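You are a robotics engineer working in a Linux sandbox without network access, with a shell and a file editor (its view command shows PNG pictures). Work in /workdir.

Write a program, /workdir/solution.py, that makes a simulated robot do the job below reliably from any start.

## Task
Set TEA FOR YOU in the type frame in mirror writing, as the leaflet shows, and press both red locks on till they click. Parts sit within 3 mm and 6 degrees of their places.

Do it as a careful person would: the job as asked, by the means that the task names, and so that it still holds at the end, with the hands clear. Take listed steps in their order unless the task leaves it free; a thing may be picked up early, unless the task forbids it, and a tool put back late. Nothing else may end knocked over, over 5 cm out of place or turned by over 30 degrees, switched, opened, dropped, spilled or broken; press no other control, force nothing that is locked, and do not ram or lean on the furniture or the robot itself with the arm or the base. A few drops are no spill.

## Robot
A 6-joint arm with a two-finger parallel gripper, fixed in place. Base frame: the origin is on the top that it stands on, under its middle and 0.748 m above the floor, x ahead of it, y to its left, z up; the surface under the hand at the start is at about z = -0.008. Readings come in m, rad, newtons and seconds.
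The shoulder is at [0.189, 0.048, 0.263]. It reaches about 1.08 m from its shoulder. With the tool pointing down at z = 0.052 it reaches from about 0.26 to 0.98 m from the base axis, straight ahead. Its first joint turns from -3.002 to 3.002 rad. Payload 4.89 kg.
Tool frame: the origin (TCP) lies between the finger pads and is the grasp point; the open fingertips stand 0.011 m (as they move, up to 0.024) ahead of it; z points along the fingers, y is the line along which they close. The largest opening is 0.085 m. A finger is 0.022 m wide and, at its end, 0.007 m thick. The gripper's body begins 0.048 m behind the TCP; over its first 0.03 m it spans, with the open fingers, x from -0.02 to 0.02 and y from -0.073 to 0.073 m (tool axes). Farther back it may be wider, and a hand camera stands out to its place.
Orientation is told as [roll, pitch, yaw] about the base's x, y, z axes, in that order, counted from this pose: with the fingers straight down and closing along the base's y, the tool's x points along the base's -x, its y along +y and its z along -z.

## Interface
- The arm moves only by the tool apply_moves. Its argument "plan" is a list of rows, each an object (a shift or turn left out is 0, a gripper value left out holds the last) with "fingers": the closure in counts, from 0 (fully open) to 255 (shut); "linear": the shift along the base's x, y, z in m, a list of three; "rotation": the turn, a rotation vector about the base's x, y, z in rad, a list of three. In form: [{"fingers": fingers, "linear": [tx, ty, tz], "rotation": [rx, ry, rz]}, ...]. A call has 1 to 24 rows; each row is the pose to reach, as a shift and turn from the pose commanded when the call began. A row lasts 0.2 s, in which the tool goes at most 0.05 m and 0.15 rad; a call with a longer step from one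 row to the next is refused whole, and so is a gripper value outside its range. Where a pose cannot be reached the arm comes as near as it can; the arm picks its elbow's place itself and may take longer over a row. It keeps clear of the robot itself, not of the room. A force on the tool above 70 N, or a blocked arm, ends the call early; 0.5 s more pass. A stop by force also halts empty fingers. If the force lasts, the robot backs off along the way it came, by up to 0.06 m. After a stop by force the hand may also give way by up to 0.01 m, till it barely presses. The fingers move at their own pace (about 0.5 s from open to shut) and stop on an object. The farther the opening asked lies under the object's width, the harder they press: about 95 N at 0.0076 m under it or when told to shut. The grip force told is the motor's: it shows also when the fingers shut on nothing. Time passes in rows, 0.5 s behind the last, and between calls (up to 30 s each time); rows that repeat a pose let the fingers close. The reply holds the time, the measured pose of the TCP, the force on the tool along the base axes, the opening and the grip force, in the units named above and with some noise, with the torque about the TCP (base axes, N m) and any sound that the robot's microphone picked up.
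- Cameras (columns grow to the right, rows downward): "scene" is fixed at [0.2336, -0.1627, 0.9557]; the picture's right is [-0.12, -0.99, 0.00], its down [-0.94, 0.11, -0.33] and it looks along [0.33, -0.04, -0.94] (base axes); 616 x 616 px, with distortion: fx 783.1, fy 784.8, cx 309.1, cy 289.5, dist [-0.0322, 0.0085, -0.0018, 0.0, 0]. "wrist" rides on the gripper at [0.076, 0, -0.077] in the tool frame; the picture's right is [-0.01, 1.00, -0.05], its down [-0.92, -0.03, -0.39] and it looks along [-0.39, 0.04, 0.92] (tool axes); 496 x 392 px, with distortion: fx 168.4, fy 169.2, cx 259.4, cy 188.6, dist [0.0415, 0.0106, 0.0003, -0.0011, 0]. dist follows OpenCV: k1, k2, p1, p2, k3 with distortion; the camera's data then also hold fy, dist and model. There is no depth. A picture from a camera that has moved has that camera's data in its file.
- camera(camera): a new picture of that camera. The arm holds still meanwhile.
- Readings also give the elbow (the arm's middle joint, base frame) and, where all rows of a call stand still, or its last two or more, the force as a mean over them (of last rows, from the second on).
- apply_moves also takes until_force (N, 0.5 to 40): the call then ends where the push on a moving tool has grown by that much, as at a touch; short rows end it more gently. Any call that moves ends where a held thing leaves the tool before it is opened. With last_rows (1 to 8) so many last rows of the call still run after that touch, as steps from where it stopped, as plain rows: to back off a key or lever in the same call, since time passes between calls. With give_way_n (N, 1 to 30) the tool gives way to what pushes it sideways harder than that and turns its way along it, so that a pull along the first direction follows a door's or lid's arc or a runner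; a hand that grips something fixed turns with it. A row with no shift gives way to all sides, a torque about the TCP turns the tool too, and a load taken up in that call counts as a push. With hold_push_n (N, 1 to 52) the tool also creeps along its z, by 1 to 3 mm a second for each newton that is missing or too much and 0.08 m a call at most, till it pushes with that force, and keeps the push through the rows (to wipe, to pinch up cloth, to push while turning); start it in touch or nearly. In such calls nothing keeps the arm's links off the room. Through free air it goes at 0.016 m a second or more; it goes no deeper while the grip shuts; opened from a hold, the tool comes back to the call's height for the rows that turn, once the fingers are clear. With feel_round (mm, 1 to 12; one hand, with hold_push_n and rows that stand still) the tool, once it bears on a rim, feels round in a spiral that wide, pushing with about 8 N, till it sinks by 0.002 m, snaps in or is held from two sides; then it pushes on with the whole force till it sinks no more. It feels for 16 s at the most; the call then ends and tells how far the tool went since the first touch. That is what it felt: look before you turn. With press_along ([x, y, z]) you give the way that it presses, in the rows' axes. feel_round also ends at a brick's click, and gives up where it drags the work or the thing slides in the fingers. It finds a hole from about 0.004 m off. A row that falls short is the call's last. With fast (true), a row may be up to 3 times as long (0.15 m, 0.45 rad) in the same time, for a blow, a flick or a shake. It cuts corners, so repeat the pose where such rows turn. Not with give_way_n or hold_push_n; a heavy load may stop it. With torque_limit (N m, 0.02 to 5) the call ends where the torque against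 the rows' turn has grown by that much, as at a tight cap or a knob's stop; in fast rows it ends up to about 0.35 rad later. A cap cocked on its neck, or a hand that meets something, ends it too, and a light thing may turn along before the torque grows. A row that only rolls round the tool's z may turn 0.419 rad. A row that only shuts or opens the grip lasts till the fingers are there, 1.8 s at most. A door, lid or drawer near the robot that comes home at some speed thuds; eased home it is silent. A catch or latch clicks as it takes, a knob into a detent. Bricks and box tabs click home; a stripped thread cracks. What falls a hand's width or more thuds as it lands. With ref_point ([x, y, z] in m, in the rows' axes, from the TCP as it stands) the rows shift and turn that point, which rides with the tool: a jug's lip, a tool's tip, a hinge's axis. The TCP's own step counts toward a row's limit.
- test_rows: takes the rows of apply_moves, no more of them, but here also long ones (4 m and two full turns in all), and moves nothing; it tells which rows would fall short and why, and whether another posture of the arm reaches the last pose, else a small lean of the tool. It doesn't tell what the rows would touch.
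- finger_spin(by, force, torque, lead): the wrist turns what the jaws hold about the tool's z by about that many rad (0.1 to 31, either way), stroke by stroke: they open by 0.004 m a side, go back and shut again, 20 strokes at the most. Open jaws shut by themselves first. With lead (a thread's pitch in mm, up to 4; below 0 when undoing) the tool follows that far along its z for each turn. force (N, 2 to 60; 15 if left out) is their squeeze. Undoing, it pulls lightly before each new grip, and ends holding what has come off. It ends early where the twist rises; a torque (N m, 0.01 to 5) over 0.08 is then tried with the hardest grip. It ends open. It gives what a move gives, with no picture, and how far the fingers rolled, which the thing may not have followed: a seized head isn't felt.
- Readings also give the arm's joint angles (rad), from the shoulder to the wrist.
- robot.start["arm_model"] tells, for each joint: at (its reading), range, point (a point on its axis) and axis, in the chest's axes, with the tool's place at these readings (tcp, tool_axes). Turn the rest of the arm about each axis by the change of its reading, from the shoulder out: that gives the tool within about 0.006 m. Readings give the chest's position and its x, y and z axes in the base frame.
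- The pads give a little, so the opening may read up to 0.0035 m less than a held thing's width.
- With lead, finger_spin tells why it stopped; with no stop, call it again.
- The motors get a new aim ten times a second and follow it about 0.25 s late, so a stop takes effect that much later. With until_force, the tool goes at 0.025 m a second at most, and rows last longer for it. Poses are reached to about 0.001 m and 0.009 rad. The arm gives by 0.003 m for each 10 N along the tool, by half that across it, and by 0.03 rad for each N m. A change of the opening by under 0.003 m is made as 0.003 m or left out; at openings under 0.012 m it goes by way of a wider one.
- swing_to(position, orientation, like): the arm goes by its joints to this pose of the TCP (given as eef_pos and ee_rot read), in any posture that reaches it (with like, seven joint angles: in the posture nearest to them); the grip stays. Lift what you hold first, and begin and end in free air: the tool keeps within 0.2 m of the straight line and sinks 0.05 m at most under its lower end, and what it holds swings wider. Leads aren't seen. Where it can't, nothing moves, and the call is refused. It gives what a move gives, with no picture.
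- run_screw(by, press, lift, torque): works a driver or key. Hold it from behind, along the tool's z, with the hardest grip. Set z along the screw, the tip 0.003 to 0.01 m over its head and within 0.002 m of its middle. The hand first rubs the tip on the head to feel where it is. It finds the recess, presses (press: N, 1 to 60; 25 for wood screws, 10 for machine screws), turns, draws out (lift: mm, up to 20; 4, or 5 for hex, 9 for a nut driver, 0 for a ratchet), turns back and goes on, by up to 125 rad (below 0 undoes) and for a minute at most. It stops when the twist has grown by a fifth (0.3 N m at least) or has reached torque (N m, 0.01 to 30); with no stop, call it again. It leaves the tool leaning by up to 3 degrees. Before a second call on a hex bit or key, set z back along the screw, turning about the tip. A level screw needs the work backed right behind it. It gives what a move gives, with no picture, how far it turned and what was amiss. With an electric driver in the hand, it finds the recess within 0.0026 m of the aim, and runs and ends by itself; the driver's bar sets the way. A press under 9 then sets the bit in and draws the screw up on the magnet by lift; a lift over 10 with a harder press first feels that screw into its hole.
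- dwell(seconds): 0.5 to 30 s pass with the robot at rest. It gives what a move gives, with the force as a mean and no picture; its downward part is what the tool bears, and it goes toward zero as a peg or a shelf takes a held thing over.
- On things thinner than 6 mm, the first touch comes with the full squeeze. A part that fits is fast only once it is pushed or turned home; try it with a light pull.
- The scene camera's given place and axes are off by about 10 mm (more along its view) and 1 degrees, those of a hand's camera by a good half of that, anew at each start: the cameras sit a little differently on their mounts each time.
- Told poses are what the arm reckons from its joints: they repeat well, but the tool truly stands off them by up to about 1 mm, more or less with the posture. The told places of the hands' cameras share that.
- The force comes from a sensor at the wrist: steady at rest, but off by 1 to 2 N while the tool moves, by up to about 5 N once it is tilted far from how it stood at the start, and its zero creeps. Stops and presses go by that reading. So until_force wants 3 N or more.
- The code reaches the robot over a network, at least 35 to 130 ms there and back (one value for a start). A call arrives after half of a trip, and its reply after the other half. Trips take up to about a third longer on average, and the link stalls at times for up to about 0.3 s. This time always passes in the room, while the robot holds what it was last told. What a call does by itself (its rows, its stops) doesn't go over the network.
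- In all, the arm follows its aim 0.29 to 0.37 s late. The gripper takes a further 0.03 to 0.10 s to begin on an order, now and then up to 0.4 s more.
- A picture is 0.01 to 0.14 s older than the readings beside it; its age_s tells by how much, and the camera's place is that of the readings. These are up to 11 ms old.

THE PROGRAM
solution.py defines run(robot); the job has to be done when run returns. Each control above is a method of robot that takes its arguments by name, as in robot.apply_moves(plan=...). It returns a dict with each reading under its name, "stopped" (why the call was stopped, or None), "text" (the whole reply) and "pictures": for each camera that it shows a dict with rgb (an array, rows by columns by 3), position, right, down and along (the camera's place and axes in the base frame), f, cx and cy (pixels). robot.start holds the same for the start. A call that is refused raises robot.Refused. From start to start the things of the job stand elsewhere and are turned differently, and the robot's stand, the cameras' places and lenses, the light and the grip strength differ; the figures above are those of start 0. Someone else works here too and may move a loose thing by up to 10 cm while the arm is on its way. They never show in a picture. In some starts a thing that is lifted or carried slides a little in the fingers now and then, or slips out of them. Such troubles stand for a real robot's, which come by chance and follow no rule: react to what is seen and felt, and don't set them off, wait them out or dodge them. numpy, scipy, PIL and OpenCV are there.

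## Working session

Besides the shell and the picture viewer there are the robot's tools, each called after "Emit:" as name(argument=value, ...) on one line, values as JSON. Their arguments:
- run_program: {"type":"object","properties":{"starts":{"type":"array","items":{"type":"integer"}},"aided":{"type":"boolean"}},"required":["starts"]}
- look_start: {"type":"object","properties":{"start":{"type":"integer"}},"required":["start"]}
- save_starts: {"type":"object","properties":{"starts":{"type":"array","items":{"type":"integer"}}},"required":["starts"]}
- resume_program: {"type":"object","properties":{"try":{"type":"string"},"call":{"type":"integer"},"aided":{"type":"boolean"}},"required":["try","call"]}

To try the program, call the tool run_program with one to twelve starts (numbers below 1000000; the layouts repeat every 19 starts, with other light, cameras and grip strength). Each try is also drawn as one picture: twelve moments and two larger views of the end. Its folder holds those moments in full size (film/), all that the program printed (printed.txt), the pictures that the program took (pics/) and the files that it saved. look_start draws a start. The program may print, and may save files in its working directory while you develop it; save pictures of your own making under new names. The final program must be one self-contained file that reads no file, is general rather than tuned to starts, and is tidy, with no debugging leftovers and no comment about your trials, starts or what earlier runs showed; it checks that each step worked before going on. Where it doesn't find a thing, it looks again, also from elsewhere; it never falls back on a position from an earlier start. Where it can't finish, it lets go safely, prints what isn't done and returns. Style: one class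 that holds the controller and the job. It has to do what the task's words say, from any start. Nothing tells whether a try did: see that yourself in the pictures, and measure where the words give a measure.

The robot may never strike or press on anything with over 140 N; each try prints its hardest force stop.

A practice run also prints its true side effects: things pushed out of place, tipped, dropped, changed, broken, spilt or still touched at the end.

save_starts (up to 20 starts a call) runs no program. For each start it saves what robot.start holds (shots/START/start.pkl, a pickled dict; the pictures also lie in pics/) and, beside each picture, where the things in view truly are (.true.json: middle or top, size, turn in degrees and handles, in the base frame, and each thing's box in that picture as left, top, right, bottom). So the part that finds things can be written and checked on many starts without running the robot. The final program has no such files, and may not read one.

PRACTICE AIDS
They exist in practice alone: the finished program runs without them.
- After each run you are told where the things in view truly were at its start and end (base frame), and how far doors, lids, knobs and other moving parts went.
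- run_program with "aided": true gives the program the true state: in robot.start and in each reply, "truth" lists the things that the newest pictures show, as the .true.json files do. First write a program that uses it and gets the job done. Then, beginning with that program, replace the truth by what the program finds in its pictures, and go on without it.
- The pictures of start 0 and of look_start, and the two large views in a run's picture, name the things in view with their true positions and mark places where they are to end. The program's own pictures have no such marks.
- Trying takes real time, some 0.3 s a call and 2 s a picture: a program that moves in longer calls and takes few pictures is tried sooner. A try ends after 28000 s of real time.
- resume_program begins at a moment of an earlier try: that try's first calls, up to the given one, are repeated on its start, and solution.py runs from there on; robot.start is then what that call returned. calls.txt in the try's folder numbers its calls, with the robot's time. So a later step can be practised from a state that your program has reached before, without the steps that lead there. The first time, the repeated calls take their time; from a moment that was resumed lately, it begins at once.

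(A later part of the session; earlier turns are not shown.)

View /tmp/last25.png

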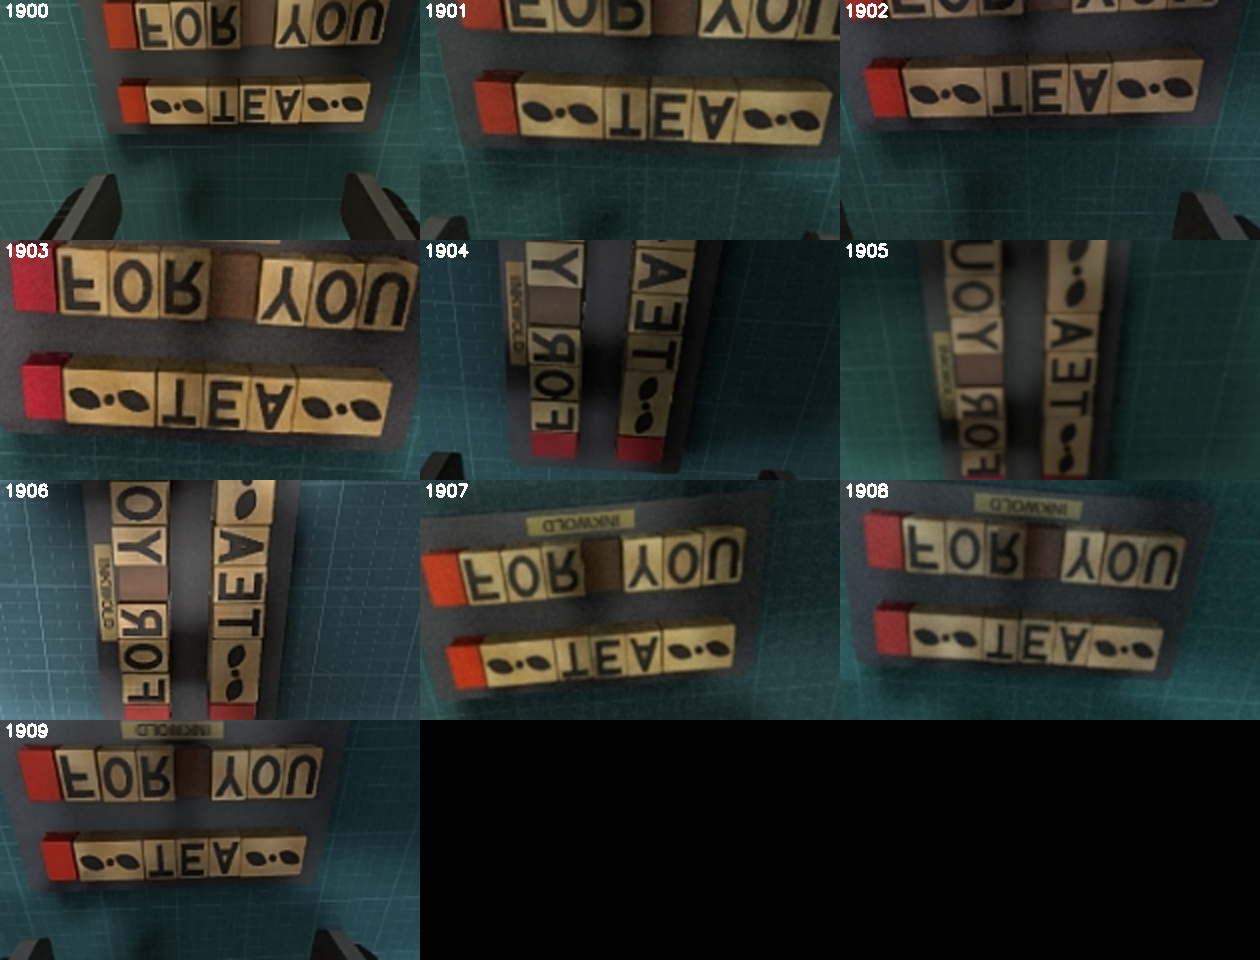

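```bash
cd /workdir && sed -n 420,900p solution.py
```

```text
        """How near the hand and wrist come to the table, the leaflet, the walls or the things."""
        hand = np.vstack([box_points(body, 0.005 if n < 4 else 0.012)
                          for n, body in enumerate(self.hand(gap))])
        points = np.vstack([pose[:3] + hand @ tool_axes(pose).T for pose in poses])
        joints = np.vstack([self.wrist_joints(pose) for pose in poses])
        spare = np.r_[np.tile(np.where(hand[:, 2] < -0.03, 0.004, 0.0), len(poses)),
                      np.full(len(joints), 0.055)]
        points = np.vstack([points, joints])
        gaps = [points[:, 2] - self.surface_under(points) - np.maximum(spare - 0.002, 0)]
        if self.leaflet:
            local = (points - self.board.centre) @ self.board.axes
            gaps += [box_distance(self.leaflet, points) - spare - 0.006,
                     self.board.size[1] / 2 + 0.22 - local[:, 1] - spare,
                     self.board.size[0] / 2 + 0.25 - np.abs(local[:, 0]) - spare]
        low = points[:, 2] - spare < self.board_z + 0.06
        if low.any():
            gaps += [box_distance(thing, points[low]) - spare[low] for thing in things]
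        return min(values.min() for values in gaps)

    def surface_under(self, points):
        """The height of the board, or beside it of the table."""
        if self.board is None:
            return np.full(points.shape[:-1], self.board_z)
        local = np.abs((points - self.board.centre) @ self.board.axes)[..., :2]
        beside = (local > self.board.size[:2] / 2 + 0.003).any(-1)
        return self.board_z - BOARD_THICKNESS * beside

    def in_reach(self, way):
        """Asks the robot whether the arm can follow a way without meeting itself."""
        poses = self.steps_along([self.pose(), *way], 0.03)
        picked = np.linspace(len(poses) - 1, 0, min(24, len(poses))).round().astype(int)[::-1]
        try:
            answer = self.robot.test_rows(plan=[self.row(poses[n]) for n in picked])
        except self.robot.Refused:
            return False
        return "would fall short" not in answer["text"]

    def route(self, goal, after=(), styles=ROUTES):
        """A way to a pose, round the base and over everything; None if there is none.

        `after` are poses that the arm has to reach from there.
        """
        start = self.pose()
        if self.twist(goal) > MOST_TWIST:
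            return None
        if length(goal[:2] - start[:2]) < 0.012 and length(goal[3:] - start[3:]) < 0.3:
            return [goal] if self.in_reach([goal, *after]) else None
        ends = np.array([np.r_[length(end[:2]), heading(end), end[2:]] for end in (start, goal)])
        higher_end = min(ends[:, 2].max(), self.board_z + 0.13)
        for height, bulge, upright in styles:
            way = []
            for share in np.linspace(0, 1, 7):
                radius, angle, z, yaw, tilt = ends[0] + share * (ends[1] - ends[0])
                midway = min(1.0, 3 * share, 3 * (1 - share))
                radius += midway * min(bulge, max(0.0, 0.55 - radius))
                way.append(np.array([radius * np.cos(angle), radius * np.sin(angle),
                                     max(z, higher_end, self.board_z + height), yaw,
                                     tilt * (1 - upright * midway)]))
            way = self.clear_of_leaflet(way)
            if way and self.in_reach([*way, goal, *after]):
                return [*way, goal]
        return None

    def clear_of_leaflet(self, way):
        """Draws the middle of a way toward the front until the hand passes the leaflet."""
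        if self.leaflet is None:
            return way
        needed = min(0.0, self.clearance([way[0], way[-1]], 0.06) - MM)
        for distance in (0.0, 0.04, 0.08, 0.12):
            drawn = [way[0], *(shifted(pose, -distance * self.board.axes[:, 1]) for pose in way),
                     way[-1]] if distance else way
            if self.clearance(self.steps_along(drawn, 0.05)[::2], 0.06) > needed:
                return drawn
        return None

    def travel(self, goal, gap=None):
        """Goes to a pose in free air, by a higher way where a lower one falls short."""
        opening = self.reply["finger_gap"] if gap is None else gap
        if self.clearance([goal], opening, self.obstacles()) <= 0:
            return False
        for lowest in range(len(ROUTES)):
            way = self.route(goal, styles=ROUTES[lowest:])
            if way and self.move(way, gap):
                return True
            if not way or self.reply["stopped"]:
                break
        return False

    # ------------------------------------------------------------------ pictures

    @staticmethod
    def view_of(picture, on_hand=True):
        """A picture with its camera. Warmth is red against green and blue, whatever the light."""
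        rgb = cv2.GaussianBlur(np.asarray(picture["rgb"], np.float32), (0, 0), 0.55)
        tone = np.log(rgb + 6)
        told = np.column_stack([picture["right"], picture["down"], picture["along"]])
        free = np.zeros(rgb.shape[:2], np.float32)
        free[3:-3, 3:-3] = 1
        return SimpleNamespace(
            rgb=rgb, warmth=tone @ np.float32([1, -0.5, -0.5]), free=free,
            redness=tone[..., 0] - tone[..., 1],
            dark=-np.log(rgb @ np.float32([0.6, 0.4, 0]) + 6), on_hand=on_hand,
            place=np.array(picture["position"], float), axes=Rotation.from_matrix(told).as_matrix(),
            focus=np.array([picture["f"], picture.get("fy", picture["f"])]),
            middle=np.array([picture["cx"], picture["cy"]]), lens=picture.get("dist", [0.0] * 5))

    def eye(self, view):
        """Where a view was taken from, with the mount's error taken out."""
        return view.place + view.axes @ self.mount_error[:3] * view.on_hand

    def project(self, view, points):
        axes = view.axes @ turn(self.mount_error[3:] * view.on_hand)
        local = (points - self.eye(view)) @ axes
        x, y = (local[..., n] / np.maximum(local[..., 2], 0.004) for n in (0, 1))
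        k1, k2, p1, p2, k3 = view.lens
        square = np.minimum(x * x + y * y, 3.0)
        bend = 1 + square * (k1 + square * (k2 + square * k3))
        bend = bend + np.clip(2 * (p1 * y + p2 * x), -0.1, 0.1)
        pixels = np.stack([x * bend + p2 * square, y * bend + p1 * square], -1)
        return pixels * view.focus + view.middle

    def outside(self, view, bodies, margin=2):
        """The mask of the pixels that none of the boxes covers."""
        covered = np.zeros(view.free.shape, np.uint8)
        for body in bodies:
            pixels = np.round(self.project(view, box_points(body))).astype(np.int32)
            cv2.fillConvexPoly(covered, cv2.convexHull(pixels), 1)
        return np.float32(1 - cv2.dilate(covered, np.ones((2 * margin + 1,) * 2, np.uint8)))

    def hiding(self, views, bodies):
        """The views with some boxes masked out."""
        return [changed(view, free=view.free * self.outside(view, bodies)) for view in views]

    def look(self):
        """A new view from the wrist, with the robot and what it holds masked out."""
        self.send([{}])
        view = self.view_of(self.robot.camera(camera="wrist")["pictures"]["wrist"])
        in_sight = self.hand(self.reply["finger_gap"])[:-3]
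        if self.held:
            in_sight.append(changed(self.held, size=self.held.size + 0.004))
        bodies = [in_base(body, *self.measured()) for body in in_sight]
        return self.hiding([view], [*bodies, box(*BASE_PLATE)])[0]

    def look_from(self, eye, yaw, tilt=0.0):
        """A list with the view from a camera position; empty if the hand cannot get there."""
        pose = self.pose_at(eye - tool_axes([0, 0, 0, yaw, tilt]) @ self.camera_place, yaw, tilt)
        return [self.look()] if self.travel(pose, None if self.held else FULL_GAP) else []

    def look_at(self, point, yaw, slant, distance, tilt):
        """As look_from, for a point seen along a heading, at a slant from straight above."""
        eye = point - distance * turn(UP * yaw) @ [np.sin(slant), 0.0, -np.cos(slant)]
        hidden = box_distance(box(*BASE_PLATE), np.linspace(eye, point, 30)).min() < 0.01
        return [] if hidden else self.look_from(eye, yaw, tilt)

    def look_round(self, point, yaw, sides=(0, 1, 2, 3)):
        """Close views of a point along a heading and quarter turns from it, where in reach."""
        views = []
        for side in sorted(yaw + np.pi / 2 * np.array(sides),
                           key=lambda side: wrap(side - heading(point))):
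            tries = (self.look_at(point, side + aside, *look) for *look, aside in LOOKS)
            views += next(filter(None, tries), [])
        return views

    def sharpness(self, view, points, normal=UP):
        """Pixels per square millimetre with which a view shows a surface at these points."""
        rays = self.eye(view) - points
        return (view.focus[0] * MM) ** 2 * np.maximum(rays @ normal, 0) / length(rays) ** 3

    def spread(self, view, grid):
        """A view's pixels and weights over a large level grid, worked out at every fourth point."""
        rows, columns = grid.shape[:2]
        steps = grid[0, 1] - grid[0, 0], grid[1, 0] - grid[0, 0]
        across, down = (4 * np.arange(-1, n // 4 + 2) + 1.5 for n in (columns, rows))
        coarse = grid[0, 0] + across[None, :, None] * steps[0] + down[:, None, None] * steps[1]
        values = np.float32(np.dstack([self.project(view, coarse), self.sharpness(view, coarse)]))
        values = cv2.resize(values, None, fx=4, fy=4)[4:rows + 4, 4:columns + 4]
        return values[..., :2], values[..., 2] * sample(view.free, values[..., :2])

    def level_map(self, views, grid, layer="warmth"):
        """The mean of the views' warmth or redness over a level grid, and where it was seen."""
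        total = weights = np.zeros(grid.shape[:2], np.float32)
        for view in views:
            pixels, weight = self.spread(view, grid)
            total, weights = total + weight * sample(getattr(view, layer), pixels), weights + weight
        return total / (weights + 1e-9), weights > 1e-3

    def edges_seen(self, view, body, edges, outline_only=False):
        """A body's edge samples that face a view, with their pixels and outward normals there."""
        rays = (self.eye(view) - body.centre) @ body.axes - edges[:, 0]
        facing = np.einsum("nkj,nj->nk", edges[:, 2:], rays / length(rays)[:, None])
        sliver = (facing.min(1) > 0) & (facing.min(1) < 0.12)
        edges = edges[(facing.max(1) > 0) & ((facing.min(1) <= 0) if outline_only else ~sliver)]
        local = edges[:, :1] + 0.1 * MM * np.stack(
            [0 * edges[:, 1], edges[:, 1], edges[:, 2] + edges[:, 3]], 1)
        pixels, along, out = self.project(view, body.centre + local @ body.axes.T).swapaxes(0, 1)
        normals = (along - pixels)[:, ::-1] * (1, -1) / (length(along - pixels)[:, None] + 1e-12)
        normals *= np.where(((out - pixels) * normals).sum(1) < 0, -1, 1)[:, None]
        free = sample(view.free, pixels) > 0.99
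        return edges[free], pixels[free], normals[free]

    def match_edges(self, view, body, edges, reach, by_warmth=False):
        """Looks across each edge for the strongest step within `reach` pixels.

        By warmth only the outline is sought, as a step from the body down to the teal board.
        Gives the body's points, the pixels found for them and the normals.
        """
        edges, pixels, normals = self.edges_seen(view, body, edges, by_warmth)
        if not len(edges):
            return edges[:, 0], pixels, normals
        offsets = np.arange(-reach - 0.5, reach + 0.51, 0.125)
        lines = pixels[:, None] + offsets[:, None] * normals[:, None]
        profile = sample(view.warmth if by_warmth else view.rgb, lines)
        steps = profile[:, :-8] - profile[:, 8:]
        steps = ndimage.gaussian_filter1d(steps, 8 if by_warmth else 2, axis=1, mode="nearest")
        steps = steps if by_warmth else length(steps) / (profile.mean((1, 2))[:, None] + 10)
        peaks = steps * (steps >= ndimage.maximum_filter1d(steps, 5, axis=1))
        peaks[:, [0, -1]] = 0
        peaks *= (1 - 0.6 * (offsets[4:-4] / reach) ** 2) * sample(view.free, lines)[:, 4:-4]
        found = peaks.max(1) > 0.03
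        pixels = pixels + offsets[4:-4][peaks.argmax(1), None] * normals
        return edges[found, 0], pixels[found], normals[found]

    def edge_misses(self, views, matches, body, scale=1.0):
        """How many pixels a body's edges lie beside those found."""
        return np.concatenate([
            ((self.project(view, body.centre + scale * points @ body.axes.T) - pixels)
             * normals).sum(1) for view, (points, pixels, normals) in zip(views, matches)])

    def fit_edges(self, views, body, edges, reaches, by_warmth=False, freedom=ON_THE_LEVEL):
        """Moves a body until its edges lie on those in the views.

        Each row of `freedom` is a shift and turn that it may make. The body returned tells as
        `fit` the share of its edges that were found.
        """
        def moved(x):
            return changed(body, centre=body.centre + x @ freedom[:, :3],
                           axes=turn(x @ freedom[:, 3:]) @ body.axes)

        def misses(x):
            return np.r_[self.edge_misses(views, matches, moved(x)),
                         x @ freedom * np.repeat([30, 1], 3)]

        for reach in reaches:
            matches = [self.match_edges(view, body, edges, reach, by_warmth) for view in views]
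            body = moved(solve(misses, np.zeros(len(freedom)), soft=reach / 3))
        seen = sum(len(self.edges_seen(view, body, edges, by_warmth)[0]) for view in views)
        close = np.clip(2 - np.abs(self.edge_misses(views, matches, body)) / 0.55, 0, 1)
        return changed(body, fit=close.sum() / max(seen, len(edges) / 8))

    # ------------------------------------------------------------------ frame, board, leaflet

    def frame_edges(self):
        top = FRAME[2] / 2
        edges = np.concatenate([box_edges(FRAME, 5), rectangle_edges(*LABEL, top, 1.5),
                                *(rectangle_edges(0, y, *CHANNEL[:2], top, 4) for y, _ in ROWS)])
        edges[:, 0] *= self.unit
        return edges[edges[:, 1, 2] == 0]

    def search_frame(self, views, around, span, yaws):
        """The best match for a grey rectangle with a yellow label on teal, and how good it is."""
        step, middle = 2 * MM, np.r_[around[:2], self.board_z + FRAME[2] * self.unit]
        grid = plane_grid(middle, np.eye(3), (span + 0.24,) * 2, step)
        warmth, seen = self.level_map(views, grid)
        if not seen.any():
            return None, 0.0
        teal = np.percentile(warmth[seen], 8)
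        warmth = np.float32(np.clip(np.where(seen, warmth - teal, 0.15), 0, 1.1))
        patch, best = plane_grid(np.zeros(3), np.eye(3), (0.24, 0.24), step), (None, 0.0)
        for yaw in yaws:
            local = (patch @ turn(UP * yaw))[..., :2] / self.unit
            beyond = (np.abs(local) - FRAME[:2] / 2).max(-1)
            label = (np.abs(local - LABEL[:2]) < np.array(LABEL[2:]) / 2).all(-1)
            window = np.float32(beyond < 16)
            model = np.float32(beyond < 0) + label
            for slot in self.slots:
                beside = np.abs(local - (slot.x, slot.y)) - np.array(SIZES[slot.kind][:2]) / 2
                model += slot.filled and (beside < 0).all(-1)
            model = (model - model[window > 0].mean()) * window
            sums = [cv2.matchTemplate(image, kernel, cv2.TM_CCORR) for image, kernel in
                    ((warmth, model), (warmth, window), (warmth ** 2, window))]
            spread = np.maximum(sums[2] - sums[1] ** 2 / window.sum(), 0.005 * window.sum())
            _, score, _, (x, y) = cv2.minMaxLoc(sums[0] / np.sqrt(spread * (model ** 2).sum()))
            if score > best[1]:
                centre = grid[y + len(patch) // 2, x + len(patch) // 2]
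                best = box(centre - UP * FRAME[2] / 2 * self.unit, turn(UP * yaw),
                           FRAME * self.unit), score
        return best

    def guess_board(self):
        """Where most teal lies within the arm's reach, by the fixed camera."""
        view = self.view_of(self.robot.start["pictures"]["scene"], on_hand=False)
        view.free *= view.rgb[..., 2] < 150
        grid = plane_grid(UP * self.board_z, np.eye(3), (2.0, 2.0), 0.01)
        warmth, seen = self.level_map([view], grid)
        teal = seen & (warmth < np.median(view.warmth) - 0.3)
        votes = ndimage.gaussian_filter(np.float32(teal), 12) * (np.abs(length(grid) - 0.56) < 0.1)
        return grid[np.unravel_index(votes.argmax(), votes.shape)]

    def find_frame(self):
        """Looks for the frame, first where the board seems to be; gives the views that show it."""
        height, first_guess = self.board_z + 0.32, (self.mount_error, self.unit, self.board_z)
        self.rise(max(0.0, height - self.aim[2]))
        sweep = [turn(UP * angle) @ [0.56, 0.0, 0.0] for angle in (-1.2, -0.6, 0.0, 0.6, 1.2, 1.8)]
        for spot in [self.guess_board(), *sweep] * 2:
            self.mount_error, self.unit, self.board_z = first_guess
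            if self.travel(self.pose_at(np.r_[spot[:2], height], heading(spot)), FULL_GAP):
                view = self.look()
                self.frame, score = self.search_frame([view], spot, 0.5,
                                                      np.radians(range(0, 360, 6)))
                views = self.calibrate(view) if score > 0.68 else []
                if views:
                    return views
            self.rise(max(0.0, height - self.aim[2]))
        raise RuntimeError("the type frame was not found")

    def calibrate(self, overview):
        """Finds the camera mount's error and the frame's place, height and size from all sides.

        Gives the views used, or none if they do not agree.
        """
        yaw, views, centres = heading(self.frame.axes[:, 0]), [], []
        outward = yaw + np.pi * (self.frame.axes[:, 0] @ self.frame.centre < 0)
        taken = [overview]
        for side, slant, distance, tilt in (
                (outward, 0.25, 0.19, 0.0), (outward, 0.75, 0.21, -0.45), (outward, -0.1, 0.2, 0.4),
                (yaw + 1.57, 0.2, 0.175, 0.0), (yaw + 1.57, 0.6, 0.2, -0.3),
                (2 * yaw + np.pi - outward + 0.4 * np.cos(outward - yaw + np.pi), 0.25, 0.18, 0.0),
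                (yaw - 1.57, 0.1, 0.19, 0.0)):
            taken += self.look_at(self.frame.centre, side, slant, distance, tilt)
        yaws = yaw + np.radians([-4, 0, 4, 176, 180, 184])
        found = [self.search_frame([view], self.frame.centre, 0.07, yaws) for view in taken]
        for view, (frame, score) in zip(taken, found):
            if score > 0.6:
                views.append(view)
                centres.append(self.project(view, frame.centre + UP * frame.size[2] / 2))
        if len(views) < 4:
            return []
        yaw = heading(sum(frame.axes[:, 0] * score for frame, score in found if score > 0.6))
        self.frame = changed(self.frame, axes=turn(UP * yaw))
        self.adjust(lambda: np.ravel(
            [self.project(view, self.frame.centre + UP * self.frame.size[2] / 4) - centre
             for view, centre in zip(views, centres)]) / 4)
        self.adjust_to_edges(views, (9, 6, 4, 2.5, 2, 1.5, 1.5))
        agreed = self.fit_edges(views, self.frame, self.frame_edges(), [1.5]).fit > 0.6
        return views if agreed else []

    def adjust(self, misses, soft=np.inf):
        """Varies the mount's error and the frame's pose and size to make `misses()` least."""
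        frame, unit = self.frame, self.unit

        def residuals(x):
            self.mount_error, self.unit = x[:6], unit * (1 + x[10])
            self.frame = box(frame.centre + x[6:9], turn(UP * x[9]) @ frame.axes, FRAME * self.unit)
            self.board_z = self.frame.centre[2] - self.frame.size[2] / 2
            return np.r_[misses(), x[:3] * 50, x[3:6] * 25, x[9:]]

        residuals(solve(residuals, np.r_[self.mount_error, np.zeros(5)], soft, rounds=4))

    def adjust_to_edges(self, views, reaches):
        for reach in reaches:
            unit, edges = self.unit, self.frame_edges()
            matches = [self.match_edges(view, self.frame, edges, reach, by_warmth=reach > 3)
                       for view in views]
            self.adjust(lambda: self.edge_misses(views, matches, self.frame, self.unit / unit),
                        reach / 4)

    def fit_frame(self, views, guess):
        """The frame as the views show it near a guess; its fit counts the short edges apart."""
        views, edges = self.hiding(views, self.set_parts(guess)), self.frame_edges()
        rough = self.fit_edges(views, guess, edges, (12, 6, 4), by_warmth=True)
        fits = [self.fit_edges(views, changed(start, centre=start.centre + by * start.axes[:, 0]),
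                               edges, (2.5, 1.5, 1.5))
                for start, by in product((guess, rough), (0.0, -0.002, 0.002))]
        best = max(fits, key=lambda frame: frame.fit)
        short_edges = edges[edges[:, 1, 1] != 0]
        short = self.fit_edges(views, best, short_edges, [1.5], freedom=np.eye(6)[5:])
        return changed(best, fit=min(best.fit, short.fit))

    def follow_frame(self, views):
        """Finds the frame again in views from above, also if it has been moved."""
        found, _ = self.search_frame(views, self.frame.centre, 0.26, np.radians(range(0, 360, 5)))
        fits = [self.fit_frame(views, guess) for guess in (self.frame, found) if found]
        self.frame = max([changed(self.frame, fit=0.4), *fits], key=lambda frame: frame.fit)

    def measure_board(self, views):
        """The teal rectangle round the frame."""
        middle = np.r_[self.frame.centre[:2], self.board_z]
        grid = plane_grid(middle, self.frame.axes, (1.0, 0.6), 2 * MM)
        warmth, seen = self.level_map(views, grid)
        beside = box_distance(self.frame, grid)
        teal = np.median(warmth[(beside > 0.01) & (beside < 0.06)])
        self.grey = np.median(warmth[beside < MM])
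        self.grey_red = np.median(self.level_map(views, grid, "redness")[0][beside < MM])
        mask = ndimage.binary_opening(seen & (warmth < (teal + self.grey) / 2), iterations=3)
        labels, _ = ndimage.label(mask)
        mask = labels == np.bincount(labels[mask & (beside < 0.06)]).argmax()
        corners = cv2.boxPoints(cv2.minAreaRect(np.float32(grid[mask][:, :2])))
        sides = np.roll(corners, 1, 0) - corners
        axes = turn(UP * heading(max(sides, key=lambda side: side @ self.frame.axes[:2, 0])))
        self.board = box(np.r_[corners.mean(0), self.board_z], axes,
                         np.r_[np.ptp(corners @ axes[:2, :2], axis=0) + 2 * MM, 0.0])

    def measure_leaflet(self, views):
        """Finds the leaning sheet behind the board by its side edges: paper against wood."""
        axes = self.board.axes @ turn([np.pi / 2 - LEAFLET_LEAN, 0.0, 0.0])
        back = self.board.centre + self.board.axes[:, 1] * (self.board.size[1] / 2 + 0.02)
        feet = plane_grid(back - UP * BOARD_THICKNESS, self.board.axes, (0.4, 0.04), 0.004)
        feet, contrast = feet.reshape(-1, 1, 3), 0
        for view, side in product(views, (-1, 1)):
            rim = (feet + side * LEAFLET_WIDTH / 2 * axes[:, 0]
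                   + np.linspace(0.005, 0.15, 12)[:, None] * axes[:, 1])
            paper, wood = (self.project(view, rim + side * d * axes[:, 0]) for d in (-0.004, 0.004))
            off_grey = [np.abs(sample(view.warmth, pixels) - self.grey) for pixels in (wood, paper)]
            contrast += (np.clip(off_grey[0] - off_grey[1], -0.15, 0.15)
                         * sample(view.free, paper) * sample(view.free, wood)).sum(1)
        self.leaflet = box(feet[contrast.argmax(), 0] + LEAFLET_LENGTH / 2 * axes[:, 1]
                           - 0.015 * axes[:, 2], axes, (LEAFLET_WIDTH, LEAFLET_LENGTH, 0.03))

    def survey(self, lines):
        """Views along lines beside the board's middle, from one end to the other and back."""
        along = self.board.axes[:, 0] * np.sign(self.board.axes[:, 0] @ self.board.centre)
        stations = np.linspace(-0.47, 0.42, 3 + len(lines)) * self.board.size[0]
        stations, views = stations * (0.5 + len(lines) / 4), []
        for n, line in enumerate(lines):
            for station in stations[::(-1) ** n]:
                eye = self.board.centre + station * along + line * self.board.axes[:, 1] + UP * 0.21
                for share, yaw in ((0.0, 0.0), (0.2, 1.5), (0.2, -1.5), (0.4, 1.5), (0.4, -1.5)):
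                    nearer = eye + share * (self.board.centre + UP * 0.35 - eye)
                    seen = self.look_from(nearer, heading(along) + yaw)
                    if seen:
                        views += seen
                        break
        return views

    # ------------------------------------------------------------------ the parts

    def line_maps(self, views, grid, angles):
        """For each angle, how well the views agree on a short edge that faces that way."""
        total = weights = np.zeros(grid.shape[:2], np.float32)
        for view in views:
            pixels, weight = self.spread(view, grid)
            total = total + weight ** 2 * edge_directions(sample(view.rgb, pixels))
            weights = weights + weight ** 2
        edges, offsets = total / (weights + 1e-4), plane_grid(0, np.eye(3), (16, 16), 1)
        maps = []
        for angle in angles:
            local = offsets @ turn(UP * angle)
            kernel = np.exp(-local[..., 0] ** 2) * (np.abs(local[..., 1]) < 7)
            maps.append(cv2.filter2D(np.float32((edges * np.exp(-2j * angle)).real), -1,
                                     kernel / kernel.sum()))
        return maps

    @staticmethod
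    def rectangle_maps(lines, angles, width, depth):
        """For each angle, how well edges run along all sides of a rectangle turned that way."""
        maps = np.empty((len(angles), *lines[0].shape), np.float32)
        for first in range(len(angles)):
            sides = []
            for n, apart in ((first, width), (first - len(angles) // 2, depth)):
                out = np.round(turn(UP * angles[n])[1::-1, 0] * apart / 2 / MM).astype(int)
                sides += [np.roll(lines[n], sign * out, (0, 1)) for sign in (-1, 1)]
            maps[first] = (np.mean(sides, 0) + np.min(sides, 0)) / 2
        return maps

    def outlines(self, views, centre, span):
        """Yields guesses of parts that rest on a level, on any face, by their top edges."""
        angles, by_height = np.radians(np.arange(0, 180, 7.5)), {}
        for (kind, size), side in product(SIZES.items(), ([0, 0, 0], [0, 1, 0], [1, 0, 0])):
            resting = turn(np.pi / 2 * np.array(side))
            shape = box(centre, resting, np.array(size) * self.unit, kind=kind)
            by_height.setdefault(round(extent(shape)[2], 4), []).append(shape)
        for height, shapes in by_height.items():
            grid = plane_grid(centre + UP * height, self.board.axes, span, MM)
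            redness = cv2.blur(self.level_map(views, grid, "redness")[0], (9, 9)) - self.grey_red
            lines = self.line_maps(views, grid, angles)
            for shape in shapes:
                width, depth, _ = np.round(extent(shape), 4)
                scores = self.rectangle_maps(lines, angles, width, depth)
                coloured = (redness > 0.02) & ((redness > 0.6) == (shape.kind == "lock"))
                best = scores.max(0) * coloured
                peaks = np.argwhere((best > 0.22) & (best == ndimage.maximum_filter(best, 3)))
```

```bash
cd /workdir && sed -n 900,1230p solution.py
```

```text
                peaks = np.argwhere((best > 0.22) & (best == ndimage.maximum_filter(best, 3)))
                twins = (0, len(angles) // 2) if 0 < abs(width - depth) < 0.0035 else (0,)
                for (y, x), twin in product(peaks, twins):
                    n = scores[:, y, x].argmax() - twin
                    yield changed(shape, centre=grid[y, x] - UP * height / 2, fit=scores[n, y, x],
                                  axes=self.board.axes @ turn(UP * angles[n]) @ shape.axes)

    def best_views(self, views, point, normal=UP, count=6):
        """The views that show a surface at a point most sharply, each with its sharpness."""
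        pairs = [(view, self.sharpness(view, point, normal)) for view in views
                 if sample(view.free, self.project(view, point[None]))[0] > 0.5]
        pairs.sort(key=lambda pair: -pair[1])
        return [pair for pair in pairs[:count] if pair[1] > max(0.05, pairs[0][1] / 6)]

    def fit_part(self, views, part, reaches=(2, 1.5), freedom=ON_THE_LEVEL):
        views = [view for view, _ in self.best_views(views, part.centre)]
        if not views:
            return changed(part, fit=0.0)
        edges = box_edges(part.size - ROUNDING * self.unit, 0.003)
        return self.fit_edges(views, part, edges, reaches, freedom=freedom)

    def match_face(self, views, part, names, play=2):
        """How well each pattern matches the face of a part along its z; middling if unseen."""
        printed, step = part.kind != "lock", self.unit / 2
        centre = part.centre + part.axes[:, 2] * (part.size[2] / 2 + printed * RELIEF * self.unit)
        window = (np.pad(np.ones_like(self.patterns[names[0]]), 2 * play) if printed
                  else np.ones((37, 21)))
        grid = plane_grid(centre, part.axes, (np.array(window.shape[::-1]) - 1) * step, step)
        scores, weights = [[0.55] * len(names)], [0.002]
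        for view, sharpness in self.best_views(views, centre, part.axes[:, 2], 4):
            pixels = self.project(view, grid)
            dark, free = sample(view.dark, pixels), sample(view.free, pixels)
            if np.average(free, weights=window) > (0.85 if printed else 0.99):
                ink = detail(dark, free * window) * free
                scores.append([pattern_likeness(ink, self.patterns[name]) if printed
                               else socket_likeness(dark) for name in names])
                weights.append(sharpness ** 2)
        return dict(zip(names, np.average(scores, 0, weights)))

    def read(self, views, part):
        """Names a part by its pattern and sets its axes the right way round."""
        if part.kind == "space":
            ways = [part.axes * signs @ turn([0, angle, 0])
                    for signs, angle in product(HALF_TURNS, (0.0, np.pi / 2))]
            return changed(part, axes=max(ways, key=lambda axes: axes[2, 2]), name="space", match=0)
        names = LETTERS if part.kind == "letter" else [part.kind]
        score, name, signs = max(
            (score, name, signs) for signs in HALF_TURNS for name, score in
            self.match_face(views, changed(part, axes=part.axes * signs), names).items())
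        if part.kind == "lock":
            return changed(part, axes=part.axes * signs * (1, -1, -1), name=name, match=score)
        name = name if score > 0.7 else None
        return changed(part, axes=part.axes * signs, name=name, match=score)

    def find_parts(self, views, centre, span):
        """The parts that rest flat on the board or the table within a span, strip by strip."""
        candidates, parts, along = [], [], self.board.axes[:, 0]
        under_leaflet = box(self.leaflet.centre, self.board.axes, (LEAFLET_WIDTH, 0.16, 1.0))
        strips = int(np.ceil(span[0] * span[1] / 0.08))
        width = span[0] / strips
        for strip, level in product(range(strips), (self.board_z, self.board_z - BOARD_THICKNESS)):
            middle = np.r_[centre[:2], level] + (strip + 0.5 - strips / 2) * width * along
            for guess in self.outlines(views, middle, (width + 0.06, span[1])):
                if (abs((guess.centre - middle) @ along) < width / 2 + 0.002
                        and self.surface_under(guess.centre) == level
                        and box_distance(self.frame, guess.centre) > 0.004
                        and box_distance(under_leaflet, guess.centre) > 0):
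                    part = self.read(views, self.fit_part(views, guess))
                    candidates.append(rated(part, guess.fit))
        for part in sorted(candidates, key=lambda part: -part.score):
            if part.score > 1.15 and not any(overlap(part, other) for other in parts):
                parts.append(part)
        return parts

    def likely_centres(self, views, around, span, kind):
        """Free points near a spot that every view shows in a part's colour and among edges."""
        points = plane_grid(np.r_[around[:2], 0.0], np.eye(3), (span, span), 0.002).reshape(-1, 3)
        points[:, 2] = self.surface_under(points)
        points = points + UP * np.arange(0.008, 0.044, 0.002)[:, None, None]
        votes = seen = np.zeros(points.shape[:2])
        for view in views:
            redness = cv2.blur(view.redness, (5, 5)) - self.grey_red
            coloured = np.float32((redness > 0.04) & ((redness > 0.55) == (kind == "lock")))
            edges = cv2.GaussianBlur(np.abs(edge_directions(view.rgb)) ** 2, (0, 0), 10)
            pixels = self.project(view, points)
            free = sample(view.free, pixels)
            evidence = sample(cv2.blur(coloured, (13, 13)) ** 4 * edges, pixels)
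            votes, seen = votes + free * np.log(evidence + 1e-3), seen + free
        points, votes = points[seen > 1.5], votes[seen > 1.5] / seen[seen > 1.5]
        points = points[np.argsort(-votes)[:30000]]
        for thing in self.obstacles():
            points = points[box_distance(thing, points) > (-MM if thing is self.frame else 0.007)]
        return points[:2500]

    def edge_agreement(self, views, maps, edges, centres, axes):
        """For many poses of a box at once: how well its edges lie along those in the views."""
        points = centres[:, None] + edges[:, 0] @ axes.swapaxes(1, 2)
        ahead = points + MM * edges[:, 1] @ axes.swapaxes(1, 2)
        total, count = 0.0, 12.0
        for view, directions in zip(views, maps):
            eyes = np.einsum("nj,njk->nk", self.eye(view) - centres, axes)
            facing = np.maximum(*[eyes @ edges[:, n].T - (edges[:, 0] * edges[:, n]).sum(1)
                                  for n in (2, 3)])
            pixels = self.project(view, points)
            weights = (facing > 0) * sample(view.free, pixels)
            along = (self.project(view, ahead) - pixels) @ [1, 1j] + 1e-9
            found = sample(directions, pixels) @ [1, 1j]
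            total = total - (weights * (found * along.conj() / along).real).sum(1)
            count = count + weights.sum(1)
        return total / count

    def find_tumbled(self, views, around, span, kind):
        """A part that lies at any angle near a spot, by a random search; or None."""
        size, dice = np.array(SIZES[kind]) * self.unit, np.random.default_rng(0)
        centres = self.likely_centres(views, around, span, kind)
        if not len(centres):
            return None
        directions = [edge_directions(view.rgb) for view in views]
        centres, edges = dice.choice(centres, 24000), box_edges(size, np.inf)
        turns = Rotation.from_quat(dice.normal(size=(len(centres), 4)))
        for blur in (2.5, 2.0, 1.5, 1.0, 0.7):
            maps = [cv2.GaussianBlur(np.float32(np.dstack([d.real, d.imag])), (0, 0), blur)
                    for d in directions]
            batches = zip(np.split(centres, 10), np.split(turns.as_matrix(), 10))
            scores = np.hstack([self.edge_agreement(views, maps, edges, *some) for some in batches])
            best = np.repeat(np.argsort(-scores)[:150], 50)
            centres = centres[best] + dice.normal(0, 0.6 * MM * blur, (len(best), 3))
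            turns = Rotation.from_rotvec(dice.normal(0, 0.05 * blur, (len(best), 3))) * turns[best]
        fits, alike = [], [other for other in SIZES if (other == "lock") == (kind == "lock")]
        for other, order in product(alike, permutations(range(3))):
            axes = turns[:50].mean().as_matrix()[:, order]
            guess = box(centres[:50].mean(0), axes * np.linalg.det(axes),
                        np.array(SIZES[other]) * self.unit, kind=other)
            part = self.fit_part(views, guess, (3, 2, 1.5, 1.5), np.eye(6))
            agreement = self.edge_agreement(views, maps, box_edges(part.size, 0.003),
                                            part.centre[None], part.axes[None])[0]
            if agreement > 0.44 and part.fit > 0.6:
                fits.append(rated(self.read(views, part), agreement))
        return max(fits, key=lambda part: part.score, default=None)

    # ------------------------------------------------------------------ taking stock

    def place_of(self, slot, frame=None):
        """The box that a slot's part fills when it is set."""
        frame, size = frame or self.frame, np.array(SIZES[slot.kind]) * self.unit
        centre = np.array([slot.x * self.unit, slot.y * self.unit, size[2] / 2])
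        return box(frame.centre + frame.axes @ centre, frame.axes, size,
                   kind=slot.kind, name=slot.name)

    def set_parts(self, frame=None):
        return [self.place_of(slot, frame) for slot in self.slots if slot.filled]

    def obstacles(self):
        return [self.frame, *self.set_parts(), *self.loose] if self.frame else []

    def in_the_way(self, part, slot):
        """What the hand has to avoid beside a part; after a setback it keeps farther away."""
        return [changed(thing, size=thing.size + 0.002 * (slot.setbacks % 3))
                for thing in self.obstacles() if thing is not part]

    def sits(self, views, slot):
        """Whether the views show a slot's part in its place, by its outline and its face.

        For a lock its colour will do: its height is felt when it is pressed.
        """
        place = self.place_of(slot)
        top = place.centre + UP * place.size[2] / 2
        views = [view for view, _ in self.best_views(views, top, count=4)]
        if not views:
            return False
        middle = plane_grid(top, place.axes, place.size / 2, MM)
        redness = np.median(self.level_map(views, middle, "redness")[0]) - self.grey_red
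        if slot.kind == "lock":
            return redness > 0.5
        width, depth, _ = place.size - ROUNDING * self.unit
        rim = rectangle_edges(0, 0, width, depth, place.size[2] / 2, 0.002)
        seen = self.fit_edges(views, place, rim, (2, 1.5))
        if seen.fit < 0.55 or length(seen.centre - place.centre) > 0.0027:
            return False
        if slot.kind == "space":
            return redness > 0.1
        return self.match_face(views, seen, [slot.name])[slot.name] > 0.7

    def check_slots(self, views, slots):
        """Counts a slot as empty again unless these views, or closer ones, show its part."""
        for slot in slots:
            if slot.filled and not slot.clicked and not self.sits(views, slot):
                closer = self.look_round(self.place_of(slot).centre, heading(self.frame.axes[:, 0]))
                self.follow_frame(closer or views)
                slot.filled = self.sits(closer or views, slot)

    def covered(self, slot):
        """Whether a loose part lies on top of a slot's part."""
        place = self.place_of(slot)
        above = changed(place, centre=place.centre + UP * place.size[2])
        return any(overlap(above, part) for part in self.loose)

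    def take_stock(self, views, lines):
        """Lists the loose parts by the views of a survey."""
        self.follow_frame(views)
        middle = self.board.centre + (np.mean(lines) - 0.01) * self.board.axes[:, 1]
        span = self.board.size[0] + 0.13 * len(lines), np.ptp(lines) + 0.27
        self.loose = self.find_parts(self.hiding(views, self.set_parts()), middle, span)

    def present(self):
        return Counter(part.kind for part in self.loose + self.set_parts())

    def seek_fallen(self, spot):
        """Looks for parts that have gone missing: round a spot, then on the frame."""
        along = self.frame.axes[:, 0]
        for point in (spot, self.frame.centre - 0.05 * along, self.frame.centre + 0.05 * along):
            missing, point = self.kit - self.present(), np.r_[point[:2], self.board_z + 0.02]
            views = self.look_round(point, heading(along)) if missing else []
            for kind in missing.elements():
                part = self.find_tumbled(views, point, 0.14, kind)
                self.loose += [part] if part else []

    def forget(self, part):
        self.loose = [other for other in self.loose if other is not part]

    @staticmethod
    def known(part):
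        """Whether it is clear what a part is and which way round it lies."""
        if part.kind == "space":
            return part.score > 1.5 and part.inspected
        return part.match > 0.78 or (part.kind == "lock" and part.axes[2, 2] > 0.98)

    def inspect(self, part):
        """Looks at a part from close by, first at the faces that may bear its pattern."""
        views, found = [], None
        for sides in ((0, 2), (1, 3)):
            views += self.look_round(part.centre, heading(part.axes[:, 2]), sides)
            found = next((changed(other, inspected=True)
                          for other in self.find_parts(views, part.centre, (0.02, 0.08))
                          if length(other.centre - part.centre) < 0.01), None)
            if found and self.known(found):
                break
        if not views:
            return part
        self.forget(part)
        if found is None or found.fit < 0.6:
            found = self.find_tumbled(views, part.centre, 0.03, part.kind) or found
        self.loose += [found] if found else []
        return found

    def choose(self, slot):
        """A loose part for a slot: one that is read as such, else one that cannot be read yet.

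        There are spare letters, so an unread one is only taken after a wider search.
        """
        def rank(part):
            return not self.known(part), -round(part.axes[2, 2]), length(part.centre - self.aim)

        for part in sorted((part for part in self.loose if part.kind == slot.kind), key=rank):
            part = part if self.known(part) else self.inspect(part)
            if part and self.known(part) and part.name == slot.name:
                return part
        if slot.kind != "lock" and slot.setbacks < 2:
            return None
        unread = [part for part in self.loose if part.kind == slot.kind and not self.known(part)]
        return min(unread, key=lambda part: (part.name != slot.name, -part.score), default=None)

    # ------------------------------------------------------------------ planning

    def pose_for(self, grip, body):
        """The pose in which a part, given in the tool's axes, coincides with a body."""
        axes = body.axes @ grip.axes.T
        yaw, tilt = heading(axes[:, 1]) - np.pi / 2, np.arctan2(axes[2, 0], -axes[2, 2])
        return self.pose_at(body.centre - tool_axes([0, 0, 0, yaw, tilt]) @ grip.centre, yaw, tilt)

    @staticmethod
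    def backed_off(pose, distance=0.042):
        return shifted(pose, -distance * tool_axes(pose)[:, 2])

    def reachable(self, pose):
        """Whether the arm gets to a pose, with some twist to spare for corrections."""
        return (self.twist(pose) < MOST_TWIST - 0.06
                and self.route(self.backed_off(pose), [pose]) is not None)

    def opening_for(self, grip, part, things):
        """An opening with which the hand has room for this grip on a part; None if it has not."""
        pose = self.pose_for(grip, part)
        way = [self.backed_off(pose, distance) for distance in (0.0, 0.02, 0.042)]
        width = extent(in_tool(part, pose[:3], tool_axes(pose)))[1]
        if self.clearance([pose], extent(grip)[1], things) > 0.001:
            for play, room in OPENINGS:
                if self.clearance(way, width + play + 2 * room, things) > 0.0015:
                    return width + play
        return None

    def slot_poses(self, slot, tip_z, gap):
        """Both poses with the fingers across a slot's row, clear of the neighbour on its left."""
        place = self.place_of(slot)
        aside = max(0.0, (FINGER_WIDTH - place.size[0]) / 2 + 0.0015)
        point = np.r_[(place.centre + aside * place.axes[:, 0])[:2], tip_z + fingertip(gap)]
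        return [self.pose_at(point, heading(place.axes[:, 0]) + yaw) for yaw in (0.0, np.pi)]

    def setting_grip(self, part, slot, things):
        """The part, a grip and an opening with which it goes straight into its slot, or None."""
        if part.axes[2, 2] < 0.98:
            return None
        place, options = self.place_of(slot), []
        poses = self.slot_poses(slot, self.board_z + self.frame.size[2] + 0.0028, place.size[1])
        for signs, pose in product(HALF_TURNS[:1 + (slot.name in EITHER_WAY)], poses):
            grip = in_tool(changed(part, tilt=0.0, **vars(place)), pose[:3], tool_axes(pose))
            turned = changed(part, axes=part.axes * signs)
            twist = max(self.twist(pose), self.twist(self.pose_for(grip, turned)))
            options.append((twist, turned, grip, pose))
        for _, turned, grip, pose in sorted(options, key=lambda option: option[0]):
            gap = self.opening_for(grip, turned, things)
            if gap and self.reachable(self.pose_for(grip, turned)) and self.reachable(pose):
                return turned, grip, gap
        return None

    @staticmethod
    def turnings(part, gain):
        """Ways to take a part and set it down more upright by `gain` at least, the best first.

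        Each tells the tool's axes, the part as it then lies between the fingers, and the hand's
        tilt and the part's height at both ends. The part's own `tilt` would set it down level.
        """
        ways, faces = [], np.vstack([np.eye(3), -np.eye(3)])
        for up, across, tilt in product(faces, faces, TILTS):
            closing = part.axes @ across
            if up @ across or abs(closing[2]) > 0.6 or up[2] - round(part.axes[2, 2]) < gain:
                continue
            axes = tool_axes([0, 0, 0, heading(closing) - np.pi / 2, tilt])
            gripped = turn(np.arcsin(closing[2]) * np.cross(UP, axes[:, 1])) @ part.axes
            top = gripped @ up @ axes
            level = np.arctan2(top[0], -top[2])
            last_tilt = np.clip(level, min(TILTS), max(TILTS))
```

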